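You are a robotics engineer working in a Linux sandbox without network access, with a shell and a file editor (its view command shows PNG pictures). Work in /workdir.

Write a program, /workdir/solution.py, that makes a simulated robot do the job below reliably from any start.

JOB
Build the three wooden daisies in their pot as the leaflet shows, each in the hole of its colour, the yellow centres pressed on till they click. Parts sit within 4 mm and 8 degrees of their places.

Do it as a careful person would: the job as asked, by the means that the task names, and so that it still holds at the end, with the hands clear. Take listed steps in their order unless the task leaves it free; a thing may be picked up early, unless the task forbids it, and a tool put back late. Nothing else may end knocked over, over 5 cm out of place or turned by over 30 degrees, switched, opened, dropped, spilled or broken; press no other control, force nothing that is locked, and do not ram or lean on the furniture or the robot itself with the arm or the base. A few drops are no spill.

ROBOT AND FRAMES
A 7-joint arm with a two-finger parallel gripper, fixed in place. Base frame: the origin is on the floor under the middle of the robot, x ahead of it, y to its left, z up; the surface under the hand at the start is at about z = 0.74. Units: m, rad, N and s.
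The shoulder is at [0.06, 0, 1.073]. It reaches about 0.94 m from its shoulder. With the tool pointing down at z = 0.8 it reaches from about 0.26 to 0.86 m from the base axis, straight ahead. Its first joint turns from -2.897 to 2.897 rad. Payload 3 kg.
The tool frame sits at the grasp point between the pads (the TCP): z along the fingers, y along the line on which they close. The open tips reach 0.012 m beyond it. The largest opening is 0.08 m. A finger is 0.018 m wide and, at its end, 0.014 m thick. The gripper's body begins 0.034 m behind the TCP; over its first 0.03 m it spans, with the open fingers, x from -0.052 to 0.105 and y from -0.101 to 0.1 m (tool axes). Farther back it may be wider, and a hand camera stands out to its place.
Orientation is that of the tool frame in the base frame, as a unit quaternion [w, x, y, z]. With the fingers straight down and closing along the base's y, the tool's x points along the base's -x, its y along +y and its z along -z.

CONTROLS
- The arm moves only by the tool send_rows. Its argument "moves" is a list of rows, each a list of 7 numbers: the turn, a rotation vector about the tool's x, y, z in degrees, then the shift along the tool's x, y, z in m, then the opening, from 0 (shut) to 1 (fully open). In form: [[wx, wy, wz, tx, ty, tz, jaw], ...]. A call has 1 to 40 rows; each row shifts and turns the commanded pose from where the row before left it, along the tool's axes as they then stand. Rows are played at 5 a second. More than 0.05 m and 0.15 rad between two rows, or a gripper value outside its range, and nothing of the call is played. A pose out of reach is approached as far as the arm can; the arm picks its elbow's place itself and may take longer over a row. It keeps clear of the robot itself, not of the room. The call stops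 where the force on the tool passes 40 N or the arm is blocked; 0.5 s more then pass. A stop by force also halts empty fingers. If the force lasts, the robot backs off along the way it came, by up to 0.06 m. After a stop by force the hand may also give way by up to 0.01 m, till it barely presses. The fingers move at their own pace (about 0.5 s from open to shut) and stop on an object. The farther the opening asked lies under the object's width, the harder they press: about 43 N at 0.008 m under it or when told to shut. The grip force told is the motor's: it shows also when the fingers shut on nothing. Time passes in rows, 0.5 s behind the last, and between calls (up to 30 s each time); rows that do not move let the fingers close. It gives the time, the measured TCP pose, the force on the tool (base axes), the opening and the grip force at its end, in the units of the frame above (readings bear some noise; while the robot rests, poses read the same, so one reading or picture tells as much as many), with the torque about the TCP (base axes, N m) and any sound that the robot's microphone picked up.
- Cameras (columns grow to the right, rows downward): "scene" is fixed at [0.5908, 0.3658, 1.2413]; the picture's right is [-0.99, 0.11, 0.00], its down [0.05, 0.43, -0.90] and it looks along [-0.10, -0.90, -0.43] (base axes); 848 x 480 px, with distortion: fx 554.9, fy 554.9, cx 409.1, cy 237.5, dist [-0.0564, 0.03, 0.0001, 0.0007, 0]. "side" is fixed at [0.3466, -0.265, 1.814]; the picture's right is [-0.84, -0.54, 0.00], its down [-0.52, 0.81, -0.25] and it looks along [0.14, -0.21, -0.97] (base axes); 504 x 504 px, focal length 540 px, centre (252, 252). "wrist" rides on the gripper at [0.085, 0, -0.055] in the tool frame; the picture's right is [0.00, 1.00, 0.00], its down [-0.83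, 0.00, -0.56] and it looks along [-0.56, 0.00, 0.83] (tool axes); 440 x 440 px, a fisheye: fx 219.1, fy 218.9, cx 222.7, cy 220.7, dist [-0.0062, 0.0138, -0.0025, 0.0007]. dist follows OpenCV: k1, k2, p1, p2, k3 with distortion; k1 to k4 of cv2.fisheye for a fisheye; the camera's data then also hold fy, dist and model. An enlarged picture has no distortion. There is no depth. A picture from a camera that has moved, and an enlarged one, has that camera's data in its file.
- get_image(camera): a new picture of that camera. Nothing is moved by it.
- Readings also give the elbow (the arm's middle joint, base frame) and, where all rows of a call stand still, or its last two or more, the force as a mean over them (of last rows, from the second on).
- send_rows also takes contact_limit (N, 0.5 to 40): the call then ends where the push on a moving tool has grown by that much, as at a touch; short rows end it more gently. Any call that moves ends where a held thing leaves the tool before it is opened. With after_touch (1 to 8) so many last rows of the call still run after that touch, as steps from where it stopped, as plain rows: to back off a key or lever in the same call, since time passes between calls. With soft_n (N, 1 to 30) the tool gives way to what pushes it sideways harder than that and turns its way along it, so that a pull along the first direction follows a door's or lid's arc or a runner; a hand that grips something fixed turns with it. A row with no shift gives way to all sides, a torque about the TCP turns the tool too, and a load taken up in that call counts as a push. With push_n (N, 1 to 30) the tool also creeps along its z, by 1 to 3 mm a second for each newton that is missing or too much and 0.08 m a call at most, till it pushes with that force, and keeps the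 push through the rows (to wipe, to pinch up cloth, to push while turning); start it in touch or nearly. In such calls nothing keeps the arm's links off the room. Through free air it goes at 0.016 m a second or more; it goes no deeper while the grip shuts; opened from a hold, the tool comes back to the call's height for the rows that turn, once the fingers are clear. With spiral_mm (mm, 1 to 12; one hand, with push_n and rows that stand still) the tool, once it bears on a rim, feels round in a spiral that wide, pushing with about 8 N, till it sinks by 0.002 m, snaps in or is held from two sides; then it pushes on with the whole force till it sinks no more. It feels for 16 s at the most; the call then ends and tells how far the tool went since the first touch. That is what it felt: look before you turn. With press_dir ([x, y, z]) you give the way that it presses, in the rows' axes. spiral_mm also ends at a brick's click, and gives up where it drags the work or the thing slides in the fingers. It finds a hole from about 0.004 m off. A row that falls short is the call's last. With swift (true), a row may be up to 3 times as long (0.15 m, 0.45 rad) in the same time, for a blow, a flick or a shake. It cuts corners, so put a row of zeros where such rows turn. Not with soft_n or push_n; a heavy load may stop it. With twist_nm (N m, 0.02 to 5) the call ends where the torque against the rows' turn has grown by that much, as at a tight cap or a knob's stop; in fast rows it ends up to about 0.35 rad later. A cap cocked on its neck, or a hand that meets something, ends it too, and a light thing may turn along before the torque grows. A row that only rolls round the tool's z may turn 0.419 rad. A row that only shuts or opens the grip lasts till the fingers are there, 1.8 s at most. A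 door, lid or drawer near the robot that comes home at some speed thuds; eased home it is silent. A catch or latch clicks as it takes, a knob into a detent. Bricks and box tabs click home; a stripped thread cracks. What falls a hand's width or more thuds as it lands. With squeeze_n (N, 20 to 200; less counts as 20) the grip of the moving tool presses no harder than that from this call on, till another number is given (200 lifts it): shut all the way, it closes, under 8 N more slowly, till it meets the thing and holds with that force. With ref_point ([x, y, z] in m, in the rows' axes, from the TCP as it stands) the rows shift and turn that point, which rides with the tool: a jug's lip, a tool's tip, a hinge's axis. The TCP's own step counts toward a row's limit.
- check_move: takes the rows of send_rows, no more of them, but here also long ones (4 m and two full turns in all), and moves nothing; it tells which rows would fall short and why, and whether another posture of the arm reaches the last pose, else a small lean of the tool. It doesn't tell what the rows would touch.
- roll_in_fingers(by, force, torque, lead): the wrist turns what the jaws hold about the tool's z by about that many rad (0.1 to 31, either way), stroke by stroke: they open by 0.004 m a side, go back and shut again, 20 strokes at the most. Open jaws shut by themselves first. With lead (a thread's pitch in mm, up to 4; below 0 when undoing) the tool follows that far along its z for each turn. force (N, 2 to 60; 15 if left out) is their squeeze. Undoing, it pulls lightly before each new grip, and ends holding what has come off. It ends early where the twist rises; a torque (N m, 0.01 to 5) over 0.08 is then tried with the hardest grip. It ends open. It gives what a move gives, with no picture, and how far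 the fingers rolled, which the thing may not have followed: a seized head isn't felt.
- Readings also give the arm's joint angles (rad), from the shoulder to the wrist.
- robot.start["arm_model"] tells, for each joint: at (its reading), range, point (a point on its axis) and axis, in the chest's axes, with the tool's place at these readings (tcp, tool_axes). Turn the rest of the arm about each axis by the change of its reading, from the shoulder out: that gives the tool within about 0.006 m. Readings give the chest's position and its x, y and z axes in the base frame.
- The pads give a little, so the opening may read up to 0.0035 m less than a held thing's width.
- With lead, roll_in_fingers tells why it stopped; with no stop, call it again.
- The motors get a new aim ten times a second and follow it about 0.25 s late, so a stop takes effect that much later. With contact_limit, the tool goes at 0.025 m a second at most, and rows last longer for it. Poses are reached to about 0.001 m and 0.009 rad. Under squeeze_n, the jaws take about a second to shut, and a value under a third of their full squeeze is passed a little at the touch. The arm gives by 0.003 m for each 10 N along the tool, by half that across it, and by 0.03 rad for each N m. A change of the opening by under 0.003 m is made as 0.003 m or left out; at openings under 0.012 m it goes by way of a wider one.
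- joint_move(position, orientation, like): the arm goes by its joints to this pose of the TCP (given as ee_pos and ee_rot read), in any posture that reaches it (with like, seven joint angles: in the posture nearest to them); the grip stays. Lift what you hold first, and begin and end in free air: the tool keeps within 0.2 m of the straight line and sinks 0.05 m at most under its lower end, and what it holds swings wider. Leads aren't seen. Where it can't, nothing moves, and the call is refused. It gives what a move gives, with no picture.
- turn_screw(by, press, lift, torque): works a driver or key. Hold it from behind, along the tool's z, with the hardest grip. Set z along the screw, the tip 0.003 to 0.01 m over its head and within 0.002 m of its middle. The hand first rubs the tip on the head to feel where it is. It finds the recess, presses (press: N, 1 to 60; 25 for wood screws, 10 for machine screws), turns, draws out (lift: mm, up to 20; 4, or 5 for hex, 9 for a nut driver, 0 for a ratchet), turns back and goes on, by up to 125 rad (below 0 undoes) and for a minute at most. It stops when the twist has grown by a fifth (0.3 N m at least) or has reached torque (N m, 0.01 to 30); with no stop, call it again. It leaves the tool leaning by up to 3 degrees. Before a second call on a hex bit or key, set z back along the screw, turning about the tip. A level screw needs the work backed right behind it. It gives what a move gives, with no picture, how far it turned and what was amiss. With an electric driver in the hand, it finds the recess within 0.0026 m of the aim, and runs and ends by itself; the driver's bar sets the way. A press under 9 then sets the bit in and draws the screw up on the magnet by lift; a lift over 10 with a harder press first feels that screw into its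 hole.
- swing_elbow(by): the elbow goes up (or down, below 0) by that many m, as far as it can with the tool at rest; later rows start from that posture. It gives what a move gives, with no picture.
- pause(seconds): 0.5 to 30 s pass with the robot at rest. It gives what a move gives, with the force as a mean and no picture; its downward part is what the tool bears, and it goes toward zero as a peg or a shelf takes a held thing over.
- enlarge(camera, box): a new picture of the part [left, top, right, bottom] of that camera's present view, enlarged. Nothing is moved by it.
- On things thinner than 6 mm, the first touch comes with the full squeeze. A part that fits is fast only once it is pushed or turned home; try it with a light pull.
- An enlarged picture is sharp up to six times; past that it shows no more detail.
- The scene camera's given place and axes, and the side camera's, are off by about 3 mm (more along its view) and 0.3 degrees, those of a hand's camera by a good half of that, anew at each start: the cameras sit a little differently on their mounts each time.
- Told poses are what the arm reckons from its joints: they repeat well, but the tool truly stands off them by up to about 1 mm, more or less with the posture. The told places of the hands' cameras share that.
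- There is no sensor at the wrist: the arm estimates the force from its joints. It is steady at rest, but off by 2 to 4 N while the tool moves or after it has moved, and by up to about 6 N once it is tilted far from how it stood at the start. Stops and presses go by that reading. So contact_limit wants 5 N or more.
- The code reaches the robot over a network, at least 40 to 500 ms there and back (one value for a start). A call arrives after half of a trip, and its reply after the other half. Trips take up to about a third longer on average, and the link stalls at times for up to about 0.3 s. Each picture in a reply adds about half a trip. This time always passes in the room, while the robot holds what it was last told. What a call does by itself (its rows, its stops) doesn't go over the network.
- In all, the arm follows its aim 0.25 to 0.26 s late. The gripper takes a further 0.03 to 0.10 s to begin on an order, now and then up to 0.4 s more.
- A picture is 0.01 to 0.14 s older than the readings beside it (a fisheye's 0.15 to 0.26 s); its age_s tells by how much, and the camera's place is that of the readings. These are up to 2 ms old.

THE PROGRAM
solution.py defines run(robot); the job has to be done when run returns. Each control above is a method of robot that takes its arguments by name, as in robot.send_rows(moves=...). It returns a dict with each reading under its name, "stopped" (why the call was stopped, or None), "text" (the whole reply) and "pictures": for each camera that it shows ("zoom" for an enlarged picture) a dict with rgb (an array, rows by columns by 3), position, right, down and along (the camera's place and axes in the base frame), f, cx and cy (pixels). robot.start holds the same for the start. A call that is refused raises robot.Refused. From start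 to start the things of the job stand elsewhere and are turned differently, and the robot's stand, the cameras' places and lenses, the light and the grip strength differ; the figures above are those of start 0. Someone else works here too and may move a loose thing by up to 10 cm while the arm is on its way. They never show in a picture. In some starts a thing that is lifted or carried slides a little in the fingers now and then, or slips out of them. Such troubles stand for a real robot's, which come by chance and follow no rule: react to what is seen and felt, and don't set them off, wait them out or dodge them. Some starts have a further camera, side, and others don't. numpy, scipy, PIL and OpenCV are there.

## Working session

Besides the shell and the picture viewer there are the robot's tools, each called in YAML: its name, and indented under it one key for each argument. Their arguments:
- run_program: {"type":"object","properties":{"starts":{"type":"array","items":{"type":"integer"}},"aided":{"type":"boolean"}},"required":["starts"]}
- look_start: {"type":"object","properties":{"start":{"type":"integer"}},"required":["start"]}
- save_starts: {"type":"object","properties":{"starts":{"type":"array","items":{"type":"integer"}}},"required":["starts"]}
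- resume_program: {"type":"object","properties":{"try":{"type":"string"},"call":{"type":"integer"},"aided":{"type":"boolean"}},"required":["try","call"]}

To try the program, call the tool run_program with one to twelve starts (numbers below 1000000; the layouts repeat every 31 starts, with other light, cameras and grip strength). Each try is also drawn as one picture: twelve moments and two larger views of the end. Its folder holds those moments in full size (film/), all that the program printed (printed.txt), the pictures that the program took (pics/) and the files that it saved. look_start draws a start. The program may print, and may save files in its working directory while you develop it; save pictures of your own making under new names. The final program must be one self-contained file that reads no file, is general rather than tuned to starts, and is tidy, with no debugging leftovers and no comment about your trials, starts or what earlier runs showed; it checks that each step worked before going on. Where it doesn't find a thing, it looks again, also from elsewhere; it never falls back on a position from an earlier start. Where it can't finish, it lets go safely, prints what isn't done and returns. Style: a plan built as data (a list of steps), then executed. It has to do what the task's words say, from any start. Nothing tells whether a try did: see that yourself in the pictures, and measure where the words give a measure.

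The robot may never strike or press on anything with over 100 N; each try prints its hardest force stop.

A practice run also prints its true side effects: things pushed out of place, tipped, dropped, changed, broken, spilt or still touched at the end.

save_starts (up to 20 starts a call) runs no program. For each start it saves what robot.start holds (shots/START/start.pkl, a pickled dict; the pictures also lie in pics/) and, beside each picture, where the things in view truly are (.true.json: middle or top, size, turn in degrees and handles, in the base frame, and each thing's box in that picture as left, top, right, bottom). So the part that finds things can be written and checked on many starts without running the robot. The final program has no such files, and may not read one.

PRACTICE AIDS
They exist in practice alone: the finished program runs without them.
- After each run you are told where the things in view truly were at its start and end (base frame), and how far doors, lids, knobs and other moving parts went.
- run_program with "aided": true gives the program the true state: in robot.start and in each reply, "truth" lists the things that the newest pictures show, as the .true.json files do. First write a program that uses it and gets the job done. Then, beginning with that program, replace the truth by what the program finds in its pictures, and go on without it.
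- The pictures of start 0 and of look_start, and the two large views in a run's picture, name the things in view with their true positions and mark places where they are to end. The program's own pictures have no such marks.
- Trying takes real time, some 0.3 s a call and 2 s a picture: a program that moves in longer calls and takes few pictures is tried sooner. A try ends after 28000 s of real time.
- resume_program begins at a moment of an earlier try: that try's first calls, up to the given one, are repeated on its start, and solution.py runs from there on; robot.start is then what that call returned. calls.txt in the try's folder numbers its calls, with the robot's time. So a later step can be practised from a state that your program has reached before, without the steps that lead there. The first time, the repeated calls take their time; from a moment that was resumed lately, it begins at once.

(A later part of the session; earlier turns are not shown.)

```bash
cd /workdir && ls && wc -l dev/p*.py && cat dev/build.sh && cat dev/p1_geom.py
```

```text
dev
dev_v1
dev_v2
dev_v3
dev_v4
dev_v5
ed.py
lg.sh
mont.py
mt.py
pics
runs
shots
solution.py
start0
t_ch.py
t_f2.py
t_flip.py
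t_hold.py
t_hold2.py
t_hold3.py
t_id.py
t_leaf.py
t_lp.py
t_miss.py
t_nudge.py
t_r.py
t_sc.py
t_sh.py
t_sl.py
tab.py
   361 dev/p1_geom.py
   221 dev/p2_vision.py
   288 dev/p3_plan.py
   369 dev/p4_robot.py
   188 dev/p5_look.py
   740 dev/p6_job.py
  2167 total
#!/bin/bash
# usage: dev/build.sh [dbg] [extra file]
cd /workdir; cat dev/p[0-9]*.py $2 > solution.py; [ "$1" = dbg ] && cat dev/reg.py dev/dbg.py >> solution.py; python3 -c "import ast;ast.parse(open('solution.py').read())"; wc -l solution.py
"""Build the three wooden daisies in their pot, in the leaflet's order.

Every part is found by laying its drawing over the hand camera's pictures.
Grasps and paths are chosen against a model of the hand, the forearm and the
things on the table.  The job itself is the list PLAN near the end.
"""
import functools
import itertools
from dataclasses import dataclass, field, replace

import cv2
import numpy as np
from scipy.ndimage import maximum_filter1d
from scipy.spatial import ConvexHull
from scipy.spatial.transform import Rotation

MM = 0.001
DEG = np.pi / 180
UP = np.array([0.0, 0.0, 1.0])
TABLE_Z = 0.74


# ---------------------------------------------------------------- geometry

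def pose(place=(0, 0, 0), axes=None):
    T = np.eye(4)
    T[:3, 3] = place
    if axes is not None:
        T[:3, :3] = axes
    return T


def turn(vector):
    return cv2.Rodrigues(np.asarray(vector, float))[0]


def turn_between(A, B):
    """Rotation vector, in A's axes, from the axes of pose A to those of B."""
    return Rotation.from_matrix(A[:3, :3].T @ B[:3, :3]).as_rotvec()


def upright(place, spin=0.0):
    return pose(place, turn(spin * UP))


def apply(T, points):
    return np.asarray(points) @ T[:3, :3].T + T[:3, 3]


def inverse(T):
    return pose(-T[:3, :3].T @ T[:3, 3], T[:3, :3].T)


def shifted(T, by):
    return pose(T[:3, 3] + by, T[:3, :3])


def rigid(axes):
    """The rotation nearest to axes that were told in a few decimals."""
    return Rotation.from_matrix(np.array(axes, float).T).as_matrix()


def unit(v):
    return v / np.maximum(np.linalg.norm(v, axis=-1, keepdims=True), 1e-12)


def wrap(angle, period=2 * np.pi):
    return (angle + period / 2) % period - period / 2


def spin_of(T):
    return np.arctan2(T[1, 0] - T[0, 1], T[0, 0] + T[1, 1])


def lean_of(T):
    return np.arccos(np.clip(T[2, 2], -1, 1))


def bearing(vector):
    return np.arctan2(vector[1], vector[0])


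def level(angle):
    return np.array([np.cos(angle), np.sin(angle), 0.0])


def circle(radius, z, count):
    return np.array([radius * level(a) + z * UP for a in np.arange(count) * 2 * np.pi / count])


class Convex:
    """A convex solid, from its corners in mm."""

    def __init__(self, corners, colour=None):
        self.hull = ConvexHull(np.asarray(corners, float) * MM)
        self.corners = self.hull.points[self.hull.vertices]
        first = np.unique(self.hull.equations.round(5) + 0.0, axis=0, return_index=True)[1]
        self.planes = self.hull.equations[first]
        self.low, self.high = self.corners.min(0), self.corners.max(0)
        self.colour = colour

    def heights(self, points):
        return points @ self.planes[:, :3].T + self.planes[:, 3]

    def distance(self, points):
        """Signed distance, a little too small off the corners."""
        return self.heights(points).max(-1)

    def hides(self, eye, points, slack):
        """Which sight lines from the eye to the points pass deeper than slack through it."""
        a, b = self.heights(eye) + slack, self.heights(points) + slack
        cross = a / np.where(np.abs(a - b) < 1e-12, 1e-12, a - b)
        enter = np.where(a > 0, np.where(b > 0, 2.0, cross), 0.0).max(1)
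        leave = np.where((a <= 0) & (b > 0), cross, 1.0).min(1)
        return enter < leave

    def edges(self, spacing):
        """Rows of point, tangent and the normals of the two faces, along all edges."""
        rows, normals = [], self.hull.equations[:, :3]
        for i, neighbours in enumerate(self.hull.neighbors):
            for k, j in enumerate(neighbours):
                if j > i and normals[i] @ normals[j] < 0.99999:
                    a, b = self.hull.points[np.delete(self.hull.simplices[i], k)]
                    count = round(np.linalg.norm(b - a) / spacing + 0.1) or int(spacing > 2 * MM)
                    rows += [(a + (b - a) * (n + 0.5) / count, unit(b - a), normals[i], normals[j])
                             for n in range(count)]
        return np.array(rows)

    def skin(self, spacing):
        """Points all over the surface."""
        points = [self.corners]
        for a, b, c in self.hull.points[self.hull.simplices]:
            count = int(max(np.linalg.norm([b - a, c - a, c - b], axis=1)) / spacing * 2) + 1
            u, v = (m.ravel() / count for m in np.mgrid[:count + 1, :count + 1])
            points.append((a + np.outer(u, b - a) + np.outer(v, c - a))[u + v <= 1])
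        points = np.vstack(points)
        first = np.unique((points / spacing).round(), axis=0, return_index=True)[1]
        return points[np.union1d(first, np.arange(len(self.corners)))]


def block(xs, ys, zs, colour=None):
    return Convex(list(itertools.product(xs, ys, zs)), colour)


def turned(profile, colour=None, at=(0, 0), sides=32):
    """A solid of revolution from (radius, z) pairs."""
    return Convex(np.vstack([circle(r, z, sides) for r, z in profile]) + [*at, 0], colour)


def rod(radius, z0, z1, at=(0, 0)):
    """A coarse prism round a cylinder."""
    return turned([(radius * 1.035, z0), (radius * 1.035, z1)], at=at, sides=12)


def rim(radius, z, colour, at=(0, 0), facing=1, hole=False):
    """The edge of a disc or of a hole on a level face, in the rows of Convex.edges."""
    out = circle(1.0, 0.0, int(np.clip(8 * radius, 28, 120)))
    points = (out * radius + [*at, z]) * MM
    return np.stack([points, np.cross(UP, out), np.tile(facing * UP, (len(out), 1)),
                     -out if hole else out], 1), colour


class Shape:
    """What a thing looks like (pieces, rims) and the room that it takes (bulk)."""

    def __init__(self, pieces, rims=(), bulk=None, spacing=1.2 * MM):
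        self.pieces, self.bulk = pieces, bulk or pieces
        groups = []
        for piece in pieces:
            rows = piece.edges(spacing)
            for other in pieces:
                if other is not piece:
                    rows = rows[other.distance(rows[:, 0]) > 0.02 * MM]
            groups.append((rows, piece.colour))
        solid = sum(len(rows) for rows, _ in groups)
        groups += rims
        self.edges = np.concatenate([rows for rows, _ in groups])
        self.colours = np.array([colour or 'any' for rows, colour in groups for _ in rows])
        self.is_rim = np.arange(len(self.edges)) >= solid
        self.corners = np.vstack([piece.corners for piece in pieces] or [self.edges[:, 0]])
        self.middle = (self.corners.min(0) + self.corners.max(0)) / 2
        self.radius = np.linalg.norm(self.corners - self.middle, axis=1).max()


# ---------------------------------------------------------------- the kit, in mm

class Grip:
    """Where the pads can take a part.

    They are width apart and turned from the part's frame by one of the spins.  They touch it
    over the heights span, on lines that run along its axis and lie so far to the side.  The
    fingertips keep a gap from the floor.
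    """

    def __init__(self, width, span, spins=(0,), lines=(0,), gap=1.8, cost=0.0):
        self.width, self.gap, self.cost = width * MM, gap * MM, cost
        self.span, self.lines = np.multiply(span, MM), np.multiply(lines, MM)
        self.spins, self.middle = np.multiply(spins, DEG), self.span.mean() * UP


class Kind(Shape):
    """A loose part.  Its frame has z along its axis and the origin under its foot.

    order: how many times it repeats round the axis (0: round).  rests: the leans in which it
    can be set down, each with the tips from which it still falls into that lean (degrees).
    """

    def __init__(self, name, colour, order, pieces, rims, bulk, grips, rests):
        self.is_stem = name.endswith('stem')
        super().__init__(pieces, rims, bulk, (2.5 if self.is_stem else 1.2) * MM)
        self.name, self.colour, self.order = name, colour, order
        self.grips, self.rests = grips, rests
        self.height = self.corners[:, 2].max()
        self.skin = np.vstack([piece.skin(4 * MM) for piece in bulk])

    def spins(self):
        """The turns about the axis after which it looks the same."""
        return np.linspace(0, 2 * np.pi, self.order or 24, endpoint=False)


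def stem(colour, length, tip):
    neck = length - tip
    pieces = [turned([(3.2, 0), (4, 0.8), (4, neck - 0.1), (3.9, neck)], 'green'),
              turned([(2.5, neck + 0.05), (2.5, length - 0.8), (1.7, length)], colour)]
    grips = [Grip(8, (top - 18, top), gap=1.1, cost=4.0 * (top < neck))
             for top in np.linspace(neck, 18, 2 + neck // 40)]
    kind = Kind(f'{colour} stem', 'green', 0, pieces, [], [rod(4, 0, neck), rod(2.5, neck, length)],
                grips + [Grip(5, (length - 16, length), gap=1.1, cost=5.0)], {90: (0,)})
    kind.neck = neck * MM
    kind.colours[kind.edges[:, 0, 2] > (length - 0.5) * MM] = 'any'
    return kind


def petals(count, half_outline, z0, z1, colour):
    flat = [(x, side * y) for x, y in half_outline for side in (1, -1)]
    corners = np.array([(x, y, z) for x, y in flat for z in (z0, z1)])
    return [Convex(corners @ turn(UP * 2 * np.pi * k / count).T, colour) for k in range(count)]


HUB_HEIGHT = 6.2 * MM


def large_bloom(colour):
    pieces = petals(10, [(0, 1.0), (20.8, 5.85), (25.3, 4.2), (27, 0)], 6.2, 14, colour)
    pieces.append(turned([(8, 0), (8, 6.2)], 'green'))
    rims = [rim(2.9, 14, colour, hole=True), rim(2.9, 0, 'green', facing=-1, hole=True)]
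    by_four_petals = Grip(51.4, (6, 14), lines=(-4.5, 4.5))
    by_two_tips = Grip(54, (6, 14), spins=(18,), gap=1.4, cost=4.0)
    return Kind(f'large {colour} bloom', colour, 10, pieces, rims, [rod(26.5, 6, 14), rod(8, 0, 6)],
                [by_four_petals, by_two_tips], {0: (0, 13, 26, 69)})


def small_bloom(colour):
    pieces = petals(8, [(0, 1.1), (13.6, 4.75), (16.8, 3.45), (18, 0)], 0, 8, colour)
    rims = [rim(2.9, 8, colour, hole=True), rim(2.9, 0, colour, facing=-1, hole=True)]
    return Kind(f'small {colour} bloom', colour, 8, pieces, rims, [rod(17.5, 0, 8)],
                [Grip(33.7, (0, 8), spins=(22.5,), lines=(-3.5, 3.5))], {0: (0, 13, 26)})


def sleeve():
    root, along = np.array([7.0, 0, 5.0]), np.array([20.3, 0, 16.0])
    across, face = np.array([0, 6.4, 0]), 0.9 * np.cross(unit(along), [0, 1, 0])
    leaf = np.array([root + t * along + side * abs(np.sin(np.pi * t)) ** 0.87 * across + skin * face
                     for t in np.linspace(0, 1, 11) for side in (1, -1) for skin in (1, -1)])
    leaves = [Convex(leaf, 'green'), Convex(leaf * [-1, -1, 1], 'green')]
    tube = turned([(7.6, 0), (8, 0.4), (8, 25.6), (7.6, 26)], 'green')
    rims = [rim(4.5, 25.3, 'green', hole=True), rim(4.5, 0.7, 'green', facing=-1, hole=True)]
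    by_tube = Grip(16, (11, 26), spins=range(-80, 100, 10))
    by_leaves = Grip(55.8, (17.5, 24.5), spins=(90,), cost=4.0)
    return Kind('leaf sleeve', 'green', 2, [tube] + leaves, rims, [rod(8, 0, 26)] + leaves,
                [by_tube, by_leaves], {0: (0, 9, 18), 90: (0,)})


def centre():
    dome = turned([(8.55, 0), (9, 1), (9, 8.8), (7.4, 12.3), (4, 14.4), (0.1, 15)], 'yellow')
    rims = [rim(2.7, 0.7, 'yellow', facing=-1, hole=True)]
    return Kind('yellow centre', 'yellow', 0, [dome], rims,
                [turned([(9.3, 0), (9.3, 10), (4, 15)], sides=12)],
                [Grip(18, (1, 9))], {0: (0, 13, 26), 90: (0,)})


KINDS = {kind.name: kind for kind in (
    stem('blue', 102, 23), stem('pink', 130, 31), stem('white', 160, 31), sleeve(),
    large_bloom('blue'), large_bloom('pink'), large_bloom('white'),
    small_bloom('white'), small_bloom('pink'), centre())}

# The pot's frame lies in the middle of its top, with the white hole toward y.
HOLES = {colour: 40 * level(angle * DEG)[:2]
         for colour, angle in (('white', 90), ('pink', 210), ('blue', 330))}
LEAF_SPINS = {'blue': 0.0, 'pink': 60 * DEG, 'white': 120 * DEG}
HOLE_DEPTH = 24 * MM
POT_HEIGHT, POT_TOP_RADIUS = 56 * MM, 62 * MM
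POT = Shape([], [rim(12.5, 0.3, colour, at) for colour, at in HOLES.items()]
            + [rim(4.5, 0.3, colour, at, hole=True) for colour, at in HOLES.items()]
            + [rim(59, 0, 'white', hole=True)],
            [turned([(66.5, -56), (66.5, -3), (63.5, 0)], sides=24)])

# The board's frame lies in the middle of its top, with the rack toward -x and y.
BOARD_THICKNESS, RAIL_HEIGHT = 9 * MM, 6 * MM
POT_ON_BOARD = pose((0, -20 * MM, POT_HEIGHT))
BEHIND_POT = np.array([0, 120, 50]) * MM    # where the stems and the leaflet keep the hand out
RACK_SEATS = [np.array([x, 100, 4]) * MM for x in (-290, -220, -150)]
TABLE = block((-1200, 1200), (-500, 600), (-200, -9))
PLATE = block((-410, 410), (-170, 170), (-9, 0))
RACK = block((-308, -132), (85, 115), (0, 24))
RAILS = [block((x - 13.5, x + 13.5), (-38, 8), (0, 5.5)) for x in (160, 245)]
BOARD = Shape([PLATE, RACK], spacing=10 * MM, bulk=(
    [TABLE, PLATE, RACK] + [rod(3.5, 0, 12, (x, -10)) for x in (-290, -220, -150)]
    + [rod(2, 0, 12, (x, 85)) for x in (145, 235, 325)] + RAILS))

# The leaflet's frame lies on the table, under the middle of its lower edge.
LEAFLET_TOP = np.array([0, 148, 257])
SHEET = Convex([[x, y, 0] + k * LEAFLET_TOP for x in (-210, 210) for y in (0, 3) for k in (0, 1)],
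               'white')
LEAFLET = Shape([SHEET], spacing=8 * MM,
                bulk=[SHEET, block((-210, 210), (0, 150), (0, 3))])
WALL = Convex(list(itertools.product((-900, 900), (175, 400), (0, 900))))


# ---------------------------------------------------------------- the hand, in mm

TIP_Z = 12.2 * MM
PAD_Z, PAD_HALF = 3.4 * MM, 8.8 * MM
FULL_OPENING = 0.08
CAMERA_CORNERS = [(95, -48.5), (75, -62), (86, -79), (106, -65.5)]
PALM = [block((-21, 21), (-104, 104), (-100, -35)),
        block((-30, 30), (-90, 108), (-135, -100)),
        rod(45, -250, -100),
        block((-52, -30), (-18, 18), (-80, -42)),
        Convex([(x, y, z) for x, z in CAMERA_CORNERS for y in (-13, 13)]),
        Convex([(x, y, z + dz) for x, z in ((82, -70), (22, -94)) for y in (-6, 6) for dz in (-6, 6)])]
FINGERS = {side: [block((-8.9, 8.9), (0, side * 15), (-5.6, 12.2)),
                  Convex([(sx * x, side * y, z) for sx in (-1, 1) for x, y, z in (
                      (9, 8.5, -5.6), (9, 19, -5.6), (10.5, 26.5, -24), (10.5, 26.5, -37),
                      (10.5, 12, -37))])] for side in (1, -1)}


def finger_marks(side):
    """The edges of an open fingertip that the hand camera sees."""
    rows = []
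    for ends in (((8.75, 40.5, 10.15), (8.75, 53, 10.15)), ((8.75, 49.55, 8), (8.75, 49.55, -4.5)),
                 ((8.75, 53.85, 9), (8.75, 54.3, -4.5)), ((8, 48.15, -5.25), (-8, 48.15, -5.25)),
                 ((-8.75, 40.5, -5.05), (-8.75, 47.5, -5.05))):
        a, b = np.array(ends) * [MM, side * MM, MM]
        rows += [(a + t * (b - a), unit(b - a), (1, 0, 0), (0, side, 1))
                 for t in np.linspace(0, 1, 16)]
    return np.array(rows, float), None


OPEN_FINGERTIPS = Shape([], [finger_marks(1), finger_marks(-1)])


def hand_solids(tool, opening):
    """The parts of the hand that can hide something, each with its pose."""
    return [(PALM[0], tool)] + [(piece, tool @ pose((0, side * opening / 2, 0)))
                                for side, pieces in FINGERS.items() for piece in pieces]


def tool_axes(heading, tilt=0.0):
    """The fingers point down, the camera looks toward the heading, and a tilt lowers it."""
    return turn(heading * UP) @ turn([0, -tilt, 0]) @ np.diag([-1.0, 1.0, -1.0])
```

```bash
cd /workdir && cat dev/p6_job.py | head -420
```

```text
# ---------------------------------------------------------------- building

DETOUR_COST = 6.0
STEEPEST_PLACING = 100 * DEG
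RELEASE_PLAY = 4 * MM
RELEASES = [(0.8 * MM, 53 * DEG), (4 * MM, 53 * DEG), (32 * MM, 90 * DEG)]   # gap, lean of the tool
CENTRE_FREE_DEPTH = 7 * MM
NUDGES = sorted((1.2 * MM * np.array([i + j % 2 / 2, 0.87 * j]) for i in range(-5, 6) for j in range(-2, 3)),
                key=lambda nudge: np.hypot(nudge[0] / 1.6, nudge[1]))[:25]
PRESS_FORCES = (19, 25, 31)
GIVE = 0.56 * MM        # of the arm, for each newton that it presses down with
SWERVE = 0.25           # of the tool away from the robot, as a share of that
PLUMB_WITHIN = 2.4 * MM
LEAVES_WITHIN = 5 * DEG
LONGEST_PUSH = 35 * DEG


@dataclass(eq=False)
class Choice:
    """A part and a grasp; on a detour the part is first set down, to be taken anew."""
    cost: float
    part: Part
    grasp: Grasp
    detour: bool


def hover_height(part, tool):
    """How far over a pose the fingertips are clear of a part."""
    return max(apply(part.pose, part.kind.corners)[:, 2].max() - tool[2, 3] + 26 * MM, 30 * MM)


def travel_on_stem(kind, hold, scene, daisy):
    """Heights of a part's foot over its seat: where it meets its mate, where it enters
    the close fit, and where the fingers let go of it."""
    if kind.is_stem:
        return HOLE_DEPTH, HOLE_DEPTH, 0.0
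    stem = scene.stack(daisy)[0]
    seat = apply(inverse(stem.pose), scene.seat(kind, daisy)[:3, 3])[2]
    top = stem.kind.height - seat
    if kind.name == 'leaf sleeve':
        return top, stem.kind.neck - seat, top - inverse(hold)[2, 3] - 28 * MM
    return top, top, top - CENTRE_FREE_DEPTH if kind.name == 'yellow centre' else 0.0


class Builder(Lookout):
    """Picks parts up and builds them in."""

    setbacks = 0    # mishaps since the load was picked up
    touched = ()    # grasp poses on the way to which the fingers met something

    # choosing

    def placings(self, kind, grip, hold, daisy, scene):
        """The turns on its seat in which a part that is held so can be built in, with their costs."""
        room, seat = Room(scene.solids()), scene.seat(kind, daisy)
        meet, _, release = travel_on_stem(kind, hold, scene, daisy)
        found = []
        for spin in kind.spins() if hold[2, 2] < -np.cos(STEEPEST_PLACING) else ():
            tool = seat @ upright(max(release, 2 * MM) * UP, spin) @ inverse(hold)
            cost = awkwardness(self.hand.chain, room, tool, grip.width + 2 * RELEASE_PLAY,
                               max(meet - release + 20 * MM, 45 * MM))
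            found += [] if cost is None else [(cost, spin)]
        return sorted(found)

    def free_spots(self, kind, near, scene):
        """The places along the front of the board with the most room round them."""
        room = Room(scene.screens())
        spots = [apply(scene.board, (x, y, 0)) for x in np.arange(-0.34, 0.35, 0.04)
                 for y in (-0.125, -0.085)]
        free = [room.gaps((spot + 10 * MM * UP)[None], 0.0, 0.1).min() for spot in spots]
        order = np.argsort([0.05 * np.linalg.norm(spot - near) - gap for spot, gap in zip(spots, free)])
        return [spots[i] for i in order[:5] if free[i] > min(kind.radius, 35 * MM) + 25 * MM]

    def best_setting_down(self, kind, grip, hold, near, scene):
        """The cost of setting a held part on a free spot, its pose as it is let go and its pose
        at rest; or None.  A part that cannot be stood up is laid with its top toward the robot."""
        chain, room, things = self.hand.chain, Room(scene.solids()), Room(scene.screens())
        spots = self.free_spots(kind, near, scene)

        def laid(spot, heading, angle, gap):
            axes = turn(heading * UP) @ turn(hold[1, :3] * angle * DEG)
            height = gap - (kind.corners @ axes[2]).min()
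            return pose(spot - axes @ kind.middle * [1, 1, 0] + height * UP, axes)

        for (gap, steepest), (lean, tips), spot in itertools.product(RELEASES, kind.rests.items(), spots):
            found = []
            for side, tip, heading in itertools.product({lean, -lean}, {*tips, *np.negative(tips)},
                                                        np.arange(0, 360, 30) * DEG):
                T = laid(spot, heading, side + tip, gap)
                tool = T @ inverse(hold)
                if tool[2, 2] < -np.cos(steepest) and things.gaps(apply(T, kind.skin), 12 * MM).min() > 0:
                    cost = awkwardness(chain, room, tool, grip.width + 2 * RELEASE_PLAY, 0.04)
                    if cost is not None:
                        cost += (tip / 25) ** 2 + lean / 30 * (2 + T[:3, 2] @ unit(spot - chain.shoulder))
                        found.append((cost, T, laid(spot, heading, side, 0.0)))
            if found:
                return min(found, key=lambda entry: entry[0])
        return None

    def approach_cost(self, part, scene):
        """A function that tells what it costs to come down to a grasp, or None if that can't be done."""
        others, itself = Room(scene.solids([part])), Room([(p, part.pose) for p in part.kind.bulk])

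        def cost(grasp):
            tool = part.pose @ inverse(grasp.hold)
            if itself.gaps(apply(tool, PALM_SKIN), 2 * MM).min() <= 0:
                return None
            cost = awkwardness(self.hand.chain, others, tool, grasp.opening, hover_height(part, tool))
            touches = sum(np.linalg.norm(T[:3, 3] - tool[:3, 3]) < 8 * MM
                          and abs(T[:3, 1] @ tool[:3, 1]) > np.cos(15 * DEG) for T in self.touched)
            return cost and cost + 3 * touches
        return functools.cache(cost)

    def choices(self, part, daisy):
        """The ways to get a part to a daisy, or without a daisy to a free spot; the best first."""
        kind, scene, found, ends = part.kind, self.scene, [], {}
        rest = replace(scene, parts=[other for other in scene.parts if other is not part])
        approach = self.approach_cost(part, scene)
        options = [(grasp.cost + (DETOUR_COST if detour else ((grasp.tilt / DEG + 4) / 35) ** 2), grasp, detour)
                   for grasp in grasps(part, scene) for detour in {True, daisy is None}]
        for cost, grasp, detour in sorted(options, key=lambda option: option[0]):
            worthwhile = found[3].cost - 0.5 if len(found) > 3 else np.inf
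            if cost > worthwhile or approach(grasp) is None or cost + approach(grasp) > worthwhile:
                continue
            skew = wrap(bearing(grasp.hold[1, :2]), np.pi) if kind.order == 2 else 0
            key = detour, grasp.grip, *np.round([grasp.tilt, skew, 200 * grasp.hold[2, 3]], 1)
            if key not in ends and detour:
                ends[key] = self.best_setting_down(kind, grasp.grip, grasp.hold, part.middle(), rest)
            elif key not in ends:
                ends[key] = min(self.placings(kind, grasp.grip, grasp.hold, daisy, rest), default=None)
            if ends[key] is not None:
                found.append(Choice(cost + approach(grasp) + ends[key][0], part, grasp, detour))
                found.sort(key=lambda choice: choice.cost)
        return found

    # picking up and setting down

    def come_over(self, choices):
        """Bring the open fingers over the first choice that has a clear way, and give that."""
        hand = self.hand
        hand.lift_elbow()
        for choice in choices[:8]:
            tool = choice.part.pose @ inverse(choice.grasp.hold)
            hand.grip(choice.grasp.opening)
            legs = self.way_to(shifted(tool, hover_height(choice.part, tool) * UP))
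            if legs:
                hand.go(legs)
                return choice
        return None

    def forget(self, part):
        self.scene.parts.remove(part)
        self.last_seen = part.middle()

    def look_again(self, part):
        """Measure a loose part from close by; it may have been moved since it was seen."""
        scene, kind = self.scene, part.kind
        view = self.hand.close_up(part.middle(), kind.radius + 8 * MM)
        screens = scene.screens([part])
        if kind.is_stem and lean_of(part.pose) < 10 * DEG:
            T, score = fit(kind, part.pose, [view], (1, 1, 0.5, 0.6, 0.6, 0), 3 * MM, screens,
                           pivot=np.zeros(3))
        else:
            T, score = refit(kind, part.pose, [view], scene, screens)
        if score < 0.3 or np.linalg.norm(apply(T, kind.middle) - part.middle()) > 6 * MM:
            self.forget(part)
            raise Mishap(f'the {kind.name} is not where it was')
        part.pose = T

    def check_place(self, part):
        """Make sure that a part and its neighbours lie as they did when the grasp was chosen."""
        scene, before = self.scene, part.pose
        self.look_again(part)
        known = list(scene.parts)
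        self.search([None], part.middle(), 0.1)
        if scene.parts != known:
            raise Mishap(f'things have moved near the {part.kind.name}')
        if (before[:3, 2] @ part.pose[:3, 2] < np.cos(6 * DEG)
                or abs(apply(before, part.kind.middle)[2] - part.middle()[2]) > 3 * MM):
            raise Mishap(f'the {part.kind.name} lies otherwise than it seemed')

    def pick(self, choice):
        hand, part, kind, grasp = self.hand, choice.part, choice.part.kind, choice.grasp
        self.check_place(part)
        tool = part.pose @ inverse(grasp.hold)
        stopped = hand.feel(shifted(tool, 4 * MM * UP), stride=5 * MM)
        if not stopped:
            hand.settle(shifted(tool, 4 * MM * UP), PAD_Z * UP, 0.5 * MM)
            stopped = hand.feel(tool)
        self.forget(part)
        if stopped and hand.tool[2, 3] > tool[2, 3] + 2.5 * MM:
            self.touched += (tool,)
            raise Mishap(f'the fingers touched something over the {kind.name}')
        hand.grip(0.0)
        hold = inverse(hand.tool) @ part.pose
        self.load, self.grip, self.setbacks = kind, grasp.grip, 0
        self.hold = shifted(hold, -apply(hold, grasp.grip.middle) * [0, 1, 0])
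        if not self.holding():
            raise Mishap(f'the fingers did not close on the {kind.name}')
        stopped = hand.shift(32 * MM * UP, stride=6 * MM)
        if stopped:
            raise Mishap(f'lifting the {kind.name}: {stopped}')
        self.measure_hold()

    def holding(self):
        return max(self.grip.width - 4.5 * MM, 3 * MM) < self.hand.opening < self.grip.width + 3 * MM

    def measure_hold(self):
        """Find the held part in the fingers; tells whether it has slid or turned much."""
        hand, kind, before = self.hand, self.load, self.hold
        if not self.holding():
            raise Mishap(f'the {kind.name} has left the fingers')
        view = hand.close_up(apply(hand.tool @ before, kind.middle), 0.9 * kind.radius + 12 * MM)
        pads, down = pose(PAD_Z * UP), -hand.tool[2, :3] * [1, 0, 1]
        pivot = apply(inverse(before), PAD_Z * UP)
        blind = kind.is_stem and view.hidden(apply(view.tool, before[None, :3, 3]), ())[0]

        def search(slides, tips, spins, leeway):
            if blind:   # with its foot hidden, a stem's tilt cannot be seen
                tips, leeway = (0,), (1.5, 1, 0.5, 1, 0.1, 1)
            holds = [shifted(before, slide * MM * down) for slide in slides]
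            guesses = [pads @ pose(axes=turn([0, tip * DEG, 0])) @ inverse(pads) @ T
                       for T in holds for tip in tips]
            guesses += [T @ upright((0, 0, 0), spin * DEG) for T in holds for spin in spins]
            return best_fit(kind, guesses, [view], leeway, 2.5 * MM, held=True, pivot=pivot)

        hold, score = search(
            (0, 3, 6.5), (0, -9, 9) if kind.order else (0, -3, 3) if kind.is_stem else (0,),
            (-30, -20, -10, 10, 20, 30) if len(self.grip.spins) > 1 else (),
            (1.2, 1.2, 1.2, 1, 3, 3) if kind.order else (0.7, 1, 1.5, 1, 0.5, 1))
        if score < 0.5:
            wider = search(range(-4, 50 if kind.is_stem else 18, 4), range(-35, 36, 7), (),
                           (1.2, 1.2, 2.5, 1, 4, 2))
            hold, score = wider if wider[1] > score + 0.1 else (hold, score)
        if score < 0.22:
            raise Mishap(f'the {kind.name} does not show in the fingers')
        self.hold = hold
        return (np.linalg.norm(apply(hold, pivot) - apply(before, pivot)) > 5 * MM
                or np.linalg.norm(turn_between(before, hold)) > 6 * DEG)

    def let_go(self, around=()):
        """Open the fingers and draw them up, clear of the load and of the parts around."""
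        hand, part, self.load = self.hand, Part(self.load, self.hand.tool @ self.hold), None
        self.last_seen = part.middle()
        hand.grip(min(self.grip.width + 2 * RELEASE_PLAY, FULL_OPENING))
        hand.shift(max(hover_height(other, hand.tool) for other in (part, *around)) * UP, stride=8 * MM)

    def set_down(self):
        """Put the held part on a free spot of the board."""
        hand, scene, kind = self.hand, self.scene, self.load
        best = self.best_setting_down(kind, self.grip, self.hold, hand.tool[:3, 3], scene)
        if best is None:
            raise Mishap(f'there is no free spot for the {kind.name}')
        _, let_go, at_rest = best
        tool = let_go @ inverse(self.hold)
        self.travel(shifted(tool, 20 * MM * UP))
        hand.feel(tool)
        self.let_go()
        scene.parts.append(Part(kind, at_rest))
        self.look_again(scene.parts[-1])

    def shoves(self, part):
        """Level strokes on which the shut fingertips push a part into the open; the best first."""
        scene, chain, found = self.scene, self.hand.chain, []
        room, others, things = Room(scene.solids()), Room(scene.solids([part])), Room(scene.screens([part]))
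        middle, skin = part.middle(), apply(part.pose, part.kind.skin)
        least = np.minimum(things.gaps(skin, 0.0), 0) - 1.5 * MM

        def openness(slide):
            place = np.array([*(middle + slide)[:2], scene.board[2, 3] + 50 * MM])
            return (0.5 * things.gaps(place[None], 0.0, 0.1).min() - 0.1 * ~scene.on_board(place, 20 * MM)
                    + min(np.linalg.norm(place - apply(scene.board, BEHIND_POT)), 0.25))

        for way in map(level, np.arange(0, 360, 20) * DEG):
            slides = list(itertools.takewhile(lambda slide: (things.gaps(skin + slide, 0.0) > least).all(),
                                              np.outer(np.arange(0.01, 0.085, 0.01), way)))
            gains = [openness(slide) - openness(0.0) for slide in slides]
            ahead, aside = (skin - middle) @ way, (skin - middle) @ np.cross(UP, way)
            behind = middle + (ahead[np.abs(aside) < 18 * MM].min() - 21 * MM) * way
            for heading, tilt, roll in itertools.product(range(0, 360, 30), range(-60, 61, 15), (0, -18, 18)):
                axes = tool_axes(bearing(way) + heading * DEG, tilt * DEG) @ turn([roll * DEG, 0, 0])
                height = scene.floor(middle) + 3 * MM + np.abs(axes[2, :2]) @ [PAD_HALF, 15 * MM]
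                T = pose((*behind[:2], height) - TIP_Z * axes[:, 2], axes)
                if max(gains, default=0) < 2 * MM or abs(axes[:, 2] @ way) > 0.35:
                    continue
                cost = awkwardness(chain, room, T, 0.0, 0.035)
                reached = [] if cost is None else list(itertools.takewhile(
                    lambda k: awkwardness(chain, others, shifted(T, slides[k] + 6 * MM * way), 0.0, 0.035)
                    is not None, range(len(slides))))
                k = max(reached, key=gains.__getitem__, default=None)
                if k is not None and gains[k] > 2 * MM:
                    found.append((cost + (abs(tilt) + abs(roll)) / 60 - 100 * gains[k],
                                  [T] + straight(T, slides[k] + 6 * MM * way, 5 * MM)))
        return [stroke for _, stroke in sorted(found, key=lambda entry: entry[0])]

    def stroke(self, strokes):
        """Push along the first of these lists of poses that the shut fingertips can get to, if any."""
        hand = self.hand
        hand.shut()
        for poses in strokes[:8]:
            legs = self.way_to(shifted(poses[0], 30 * MM * UP))
            if legs:
                hand.go(legs)
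                if not hand.feel(poses[0]):
                    hand.settle(poses[0], TIP_Z * UP, 0.5 * MM)
                    if not hand.follow(poses[1:], contact_limit=TOUCH):
                        hand.follow(poses[:-5:-1])
                hand.shift(30 * MM * UP, stride=6 * MM)
                return True
        return False

    def free(self, parts):
        """Push one of these parts, none of which can be grasped, to where there is more room."""
        for part in parts:
            self.look_at(part.middle(), 0.2)
            self.look_again(part)
            if self.stroke(self.shoves(part)):
                self.forget(part)
                return
        for part in parts:
            self.forget(part)
        raise Mishap(f'no {parts[0].kind.name} can be reached')

    def fetch(self, kind, daisy):
        """Take a part of a kind in a grasp that will also do at its daisy."""
        for _ in range(4):
            self.find_missing()
            parts = self.scene.loose(kind)
            if not parts:
                raise Mishap(f'no {kind.name} can be found')
            choices = [choice for part in parts for choice in self.choices(part, daisy)]
            choice = self.come_over(sorted(choices, key=lambda choice: choice.cost))
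            if choice is None:
                self.free(parts)
                continue
            self.pick(choice)
            if not choice.detour:
                return
            self.set_down()
        raise Mishap(f'no grasp of the {kind.name} will do')

    # building in

    def mate(self, kind, daisy):
        """A point of the hole or the stem that the held part goes to."""
        height = travel_on_stem(kind, self.hold, self.scene, daisy)[0] - 12 * MM * (not kind.is_stem)
        return apply(self.scene.seat(kind, daisy), height * UP)

    def load_solids(self, tool):
        return [(piece, tool @ self.hold) for piece in self.load.bulk]

    def view_past_load(self, point):
        view = self.hand.close_up(point, 0.032)
        view.hand += self.load_solids(view.tool)
        return view

    def measure_pot(self, views):
        scene = self.scene
        screens = [(piece, T) for piece, T in scene.screens() if piece not in POT.bulk]
        pot, score = fit(POT, scene.pot, views, (2, 2, 0.3, 0, 0, 0.3), 3 * MM, screens)
        if score < 0.3:
            raise Mishap('the hole does not show')
        scene.pot = pot

    def measure_daisy(self, daisy, views):
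        """Find how a stem leans in its hole: by its top bloom, or by itself if it has none."""
        scene = self.scene
        stem, *rest = scene.stack(daisy)
        top = next((part for part in rest[::-1] if part.kind.name.endswith('bloom')), stem)
        plumb, pivot = upright(stem.pose[:3, 3], spin_of(stem.pose)), top.kind.height * UP
        leans = [(0, 0, 0), *circle(1.4 * DEG, 0, 4)]
        guesses = [top.pose] + [plumb @ pose(axes=turn(lean)) @ inverse(stem.pose) @ top.pose
                                for lean in leans]
        leeway = (1.2, 1.2, 0, 0.3, 0.3, 0) if top is stem else (1.5, 1.5, 0.3, 1, 1, 3)
        T, score = best_fit(top.kind, guesses, views, leeway, 2 * MM, scene.screens([top, stem]),
                            pivot=pivot)
        if score < 0.25:
            raise Mishap(f'the {top.kind.name} does not show')
        scene.lean(daisy, apply(T, pivot))

    def come_to_mate(self, kind, daisy, over):
        """Go to a pose over the held part's seat, and measure that from beside and from there."""
        hand, room, mate = self.hand, Room(self.scene.solids()), self.mate(kind, daisy)
        asides, views = [], []
        for reach, side in itertools.product((0.05, 0.03, 0.075), (90, -90, 135, -135, 45, -45)):
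            T = shifted(over, 15 * MM * UP + reach * level(heading_and_lean(over)[0] + side * DEG))
            cost = awkwardness(hand.chain, room, T, hand.opening, 0.0)
            screens = hand_solids(T, hand.opening) + self.load_solids(T)
            if cost is not None and not hidden((T @ hand.mount)[:3, 3], mate[None], screens, -4 * MM)[0]:
                asides.append((cost + 40 * abs(reach - 0.05) + abs(np.cos(side * DEG)), T))
        for _, T in sorted(asides, key=lambda entry: entry[0])[:5]:
            legs = self.way_to(T)
            if legs:
                hand.go(legs)
                views.append(self.view_past_load(mate))
                break
        self.travel(over)
        if self.measure_hold():
            raise Mishap(f'the {kind.name} has slid in the fingers')
        views.append(self.view_past_load(mate))
        if kind.is_stem:
            self.measure_pot(views)
        else:
            self.measure_daisy(daisy, views)

    def thread(self, daisy):
        """Put the held stem into its hole, or the held part on its stem."""
        hand, scene, kind = self.hand, self.scene, self.load
        spins = [spin for _, spin in self.placings(kind, self.grip, self.hold, daisy, scene)]
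        meet, enter, release = travel_on_stem(kind, self.hold, scene, daisy)

        def tool_at(height, nudge=(0, 0)):
            tool = scene.seat(kind, daisy) @ upright(height * UP, spin) @ inverse(self.hold)
            return shifted(tool, turn(heading_and_lean(tool)[0] * UP) @ [*nudge, 0])

        def height_of_foot():
            if not self.holding():
                raise Mishap(f'the {kind.name} has left the fingers')
```

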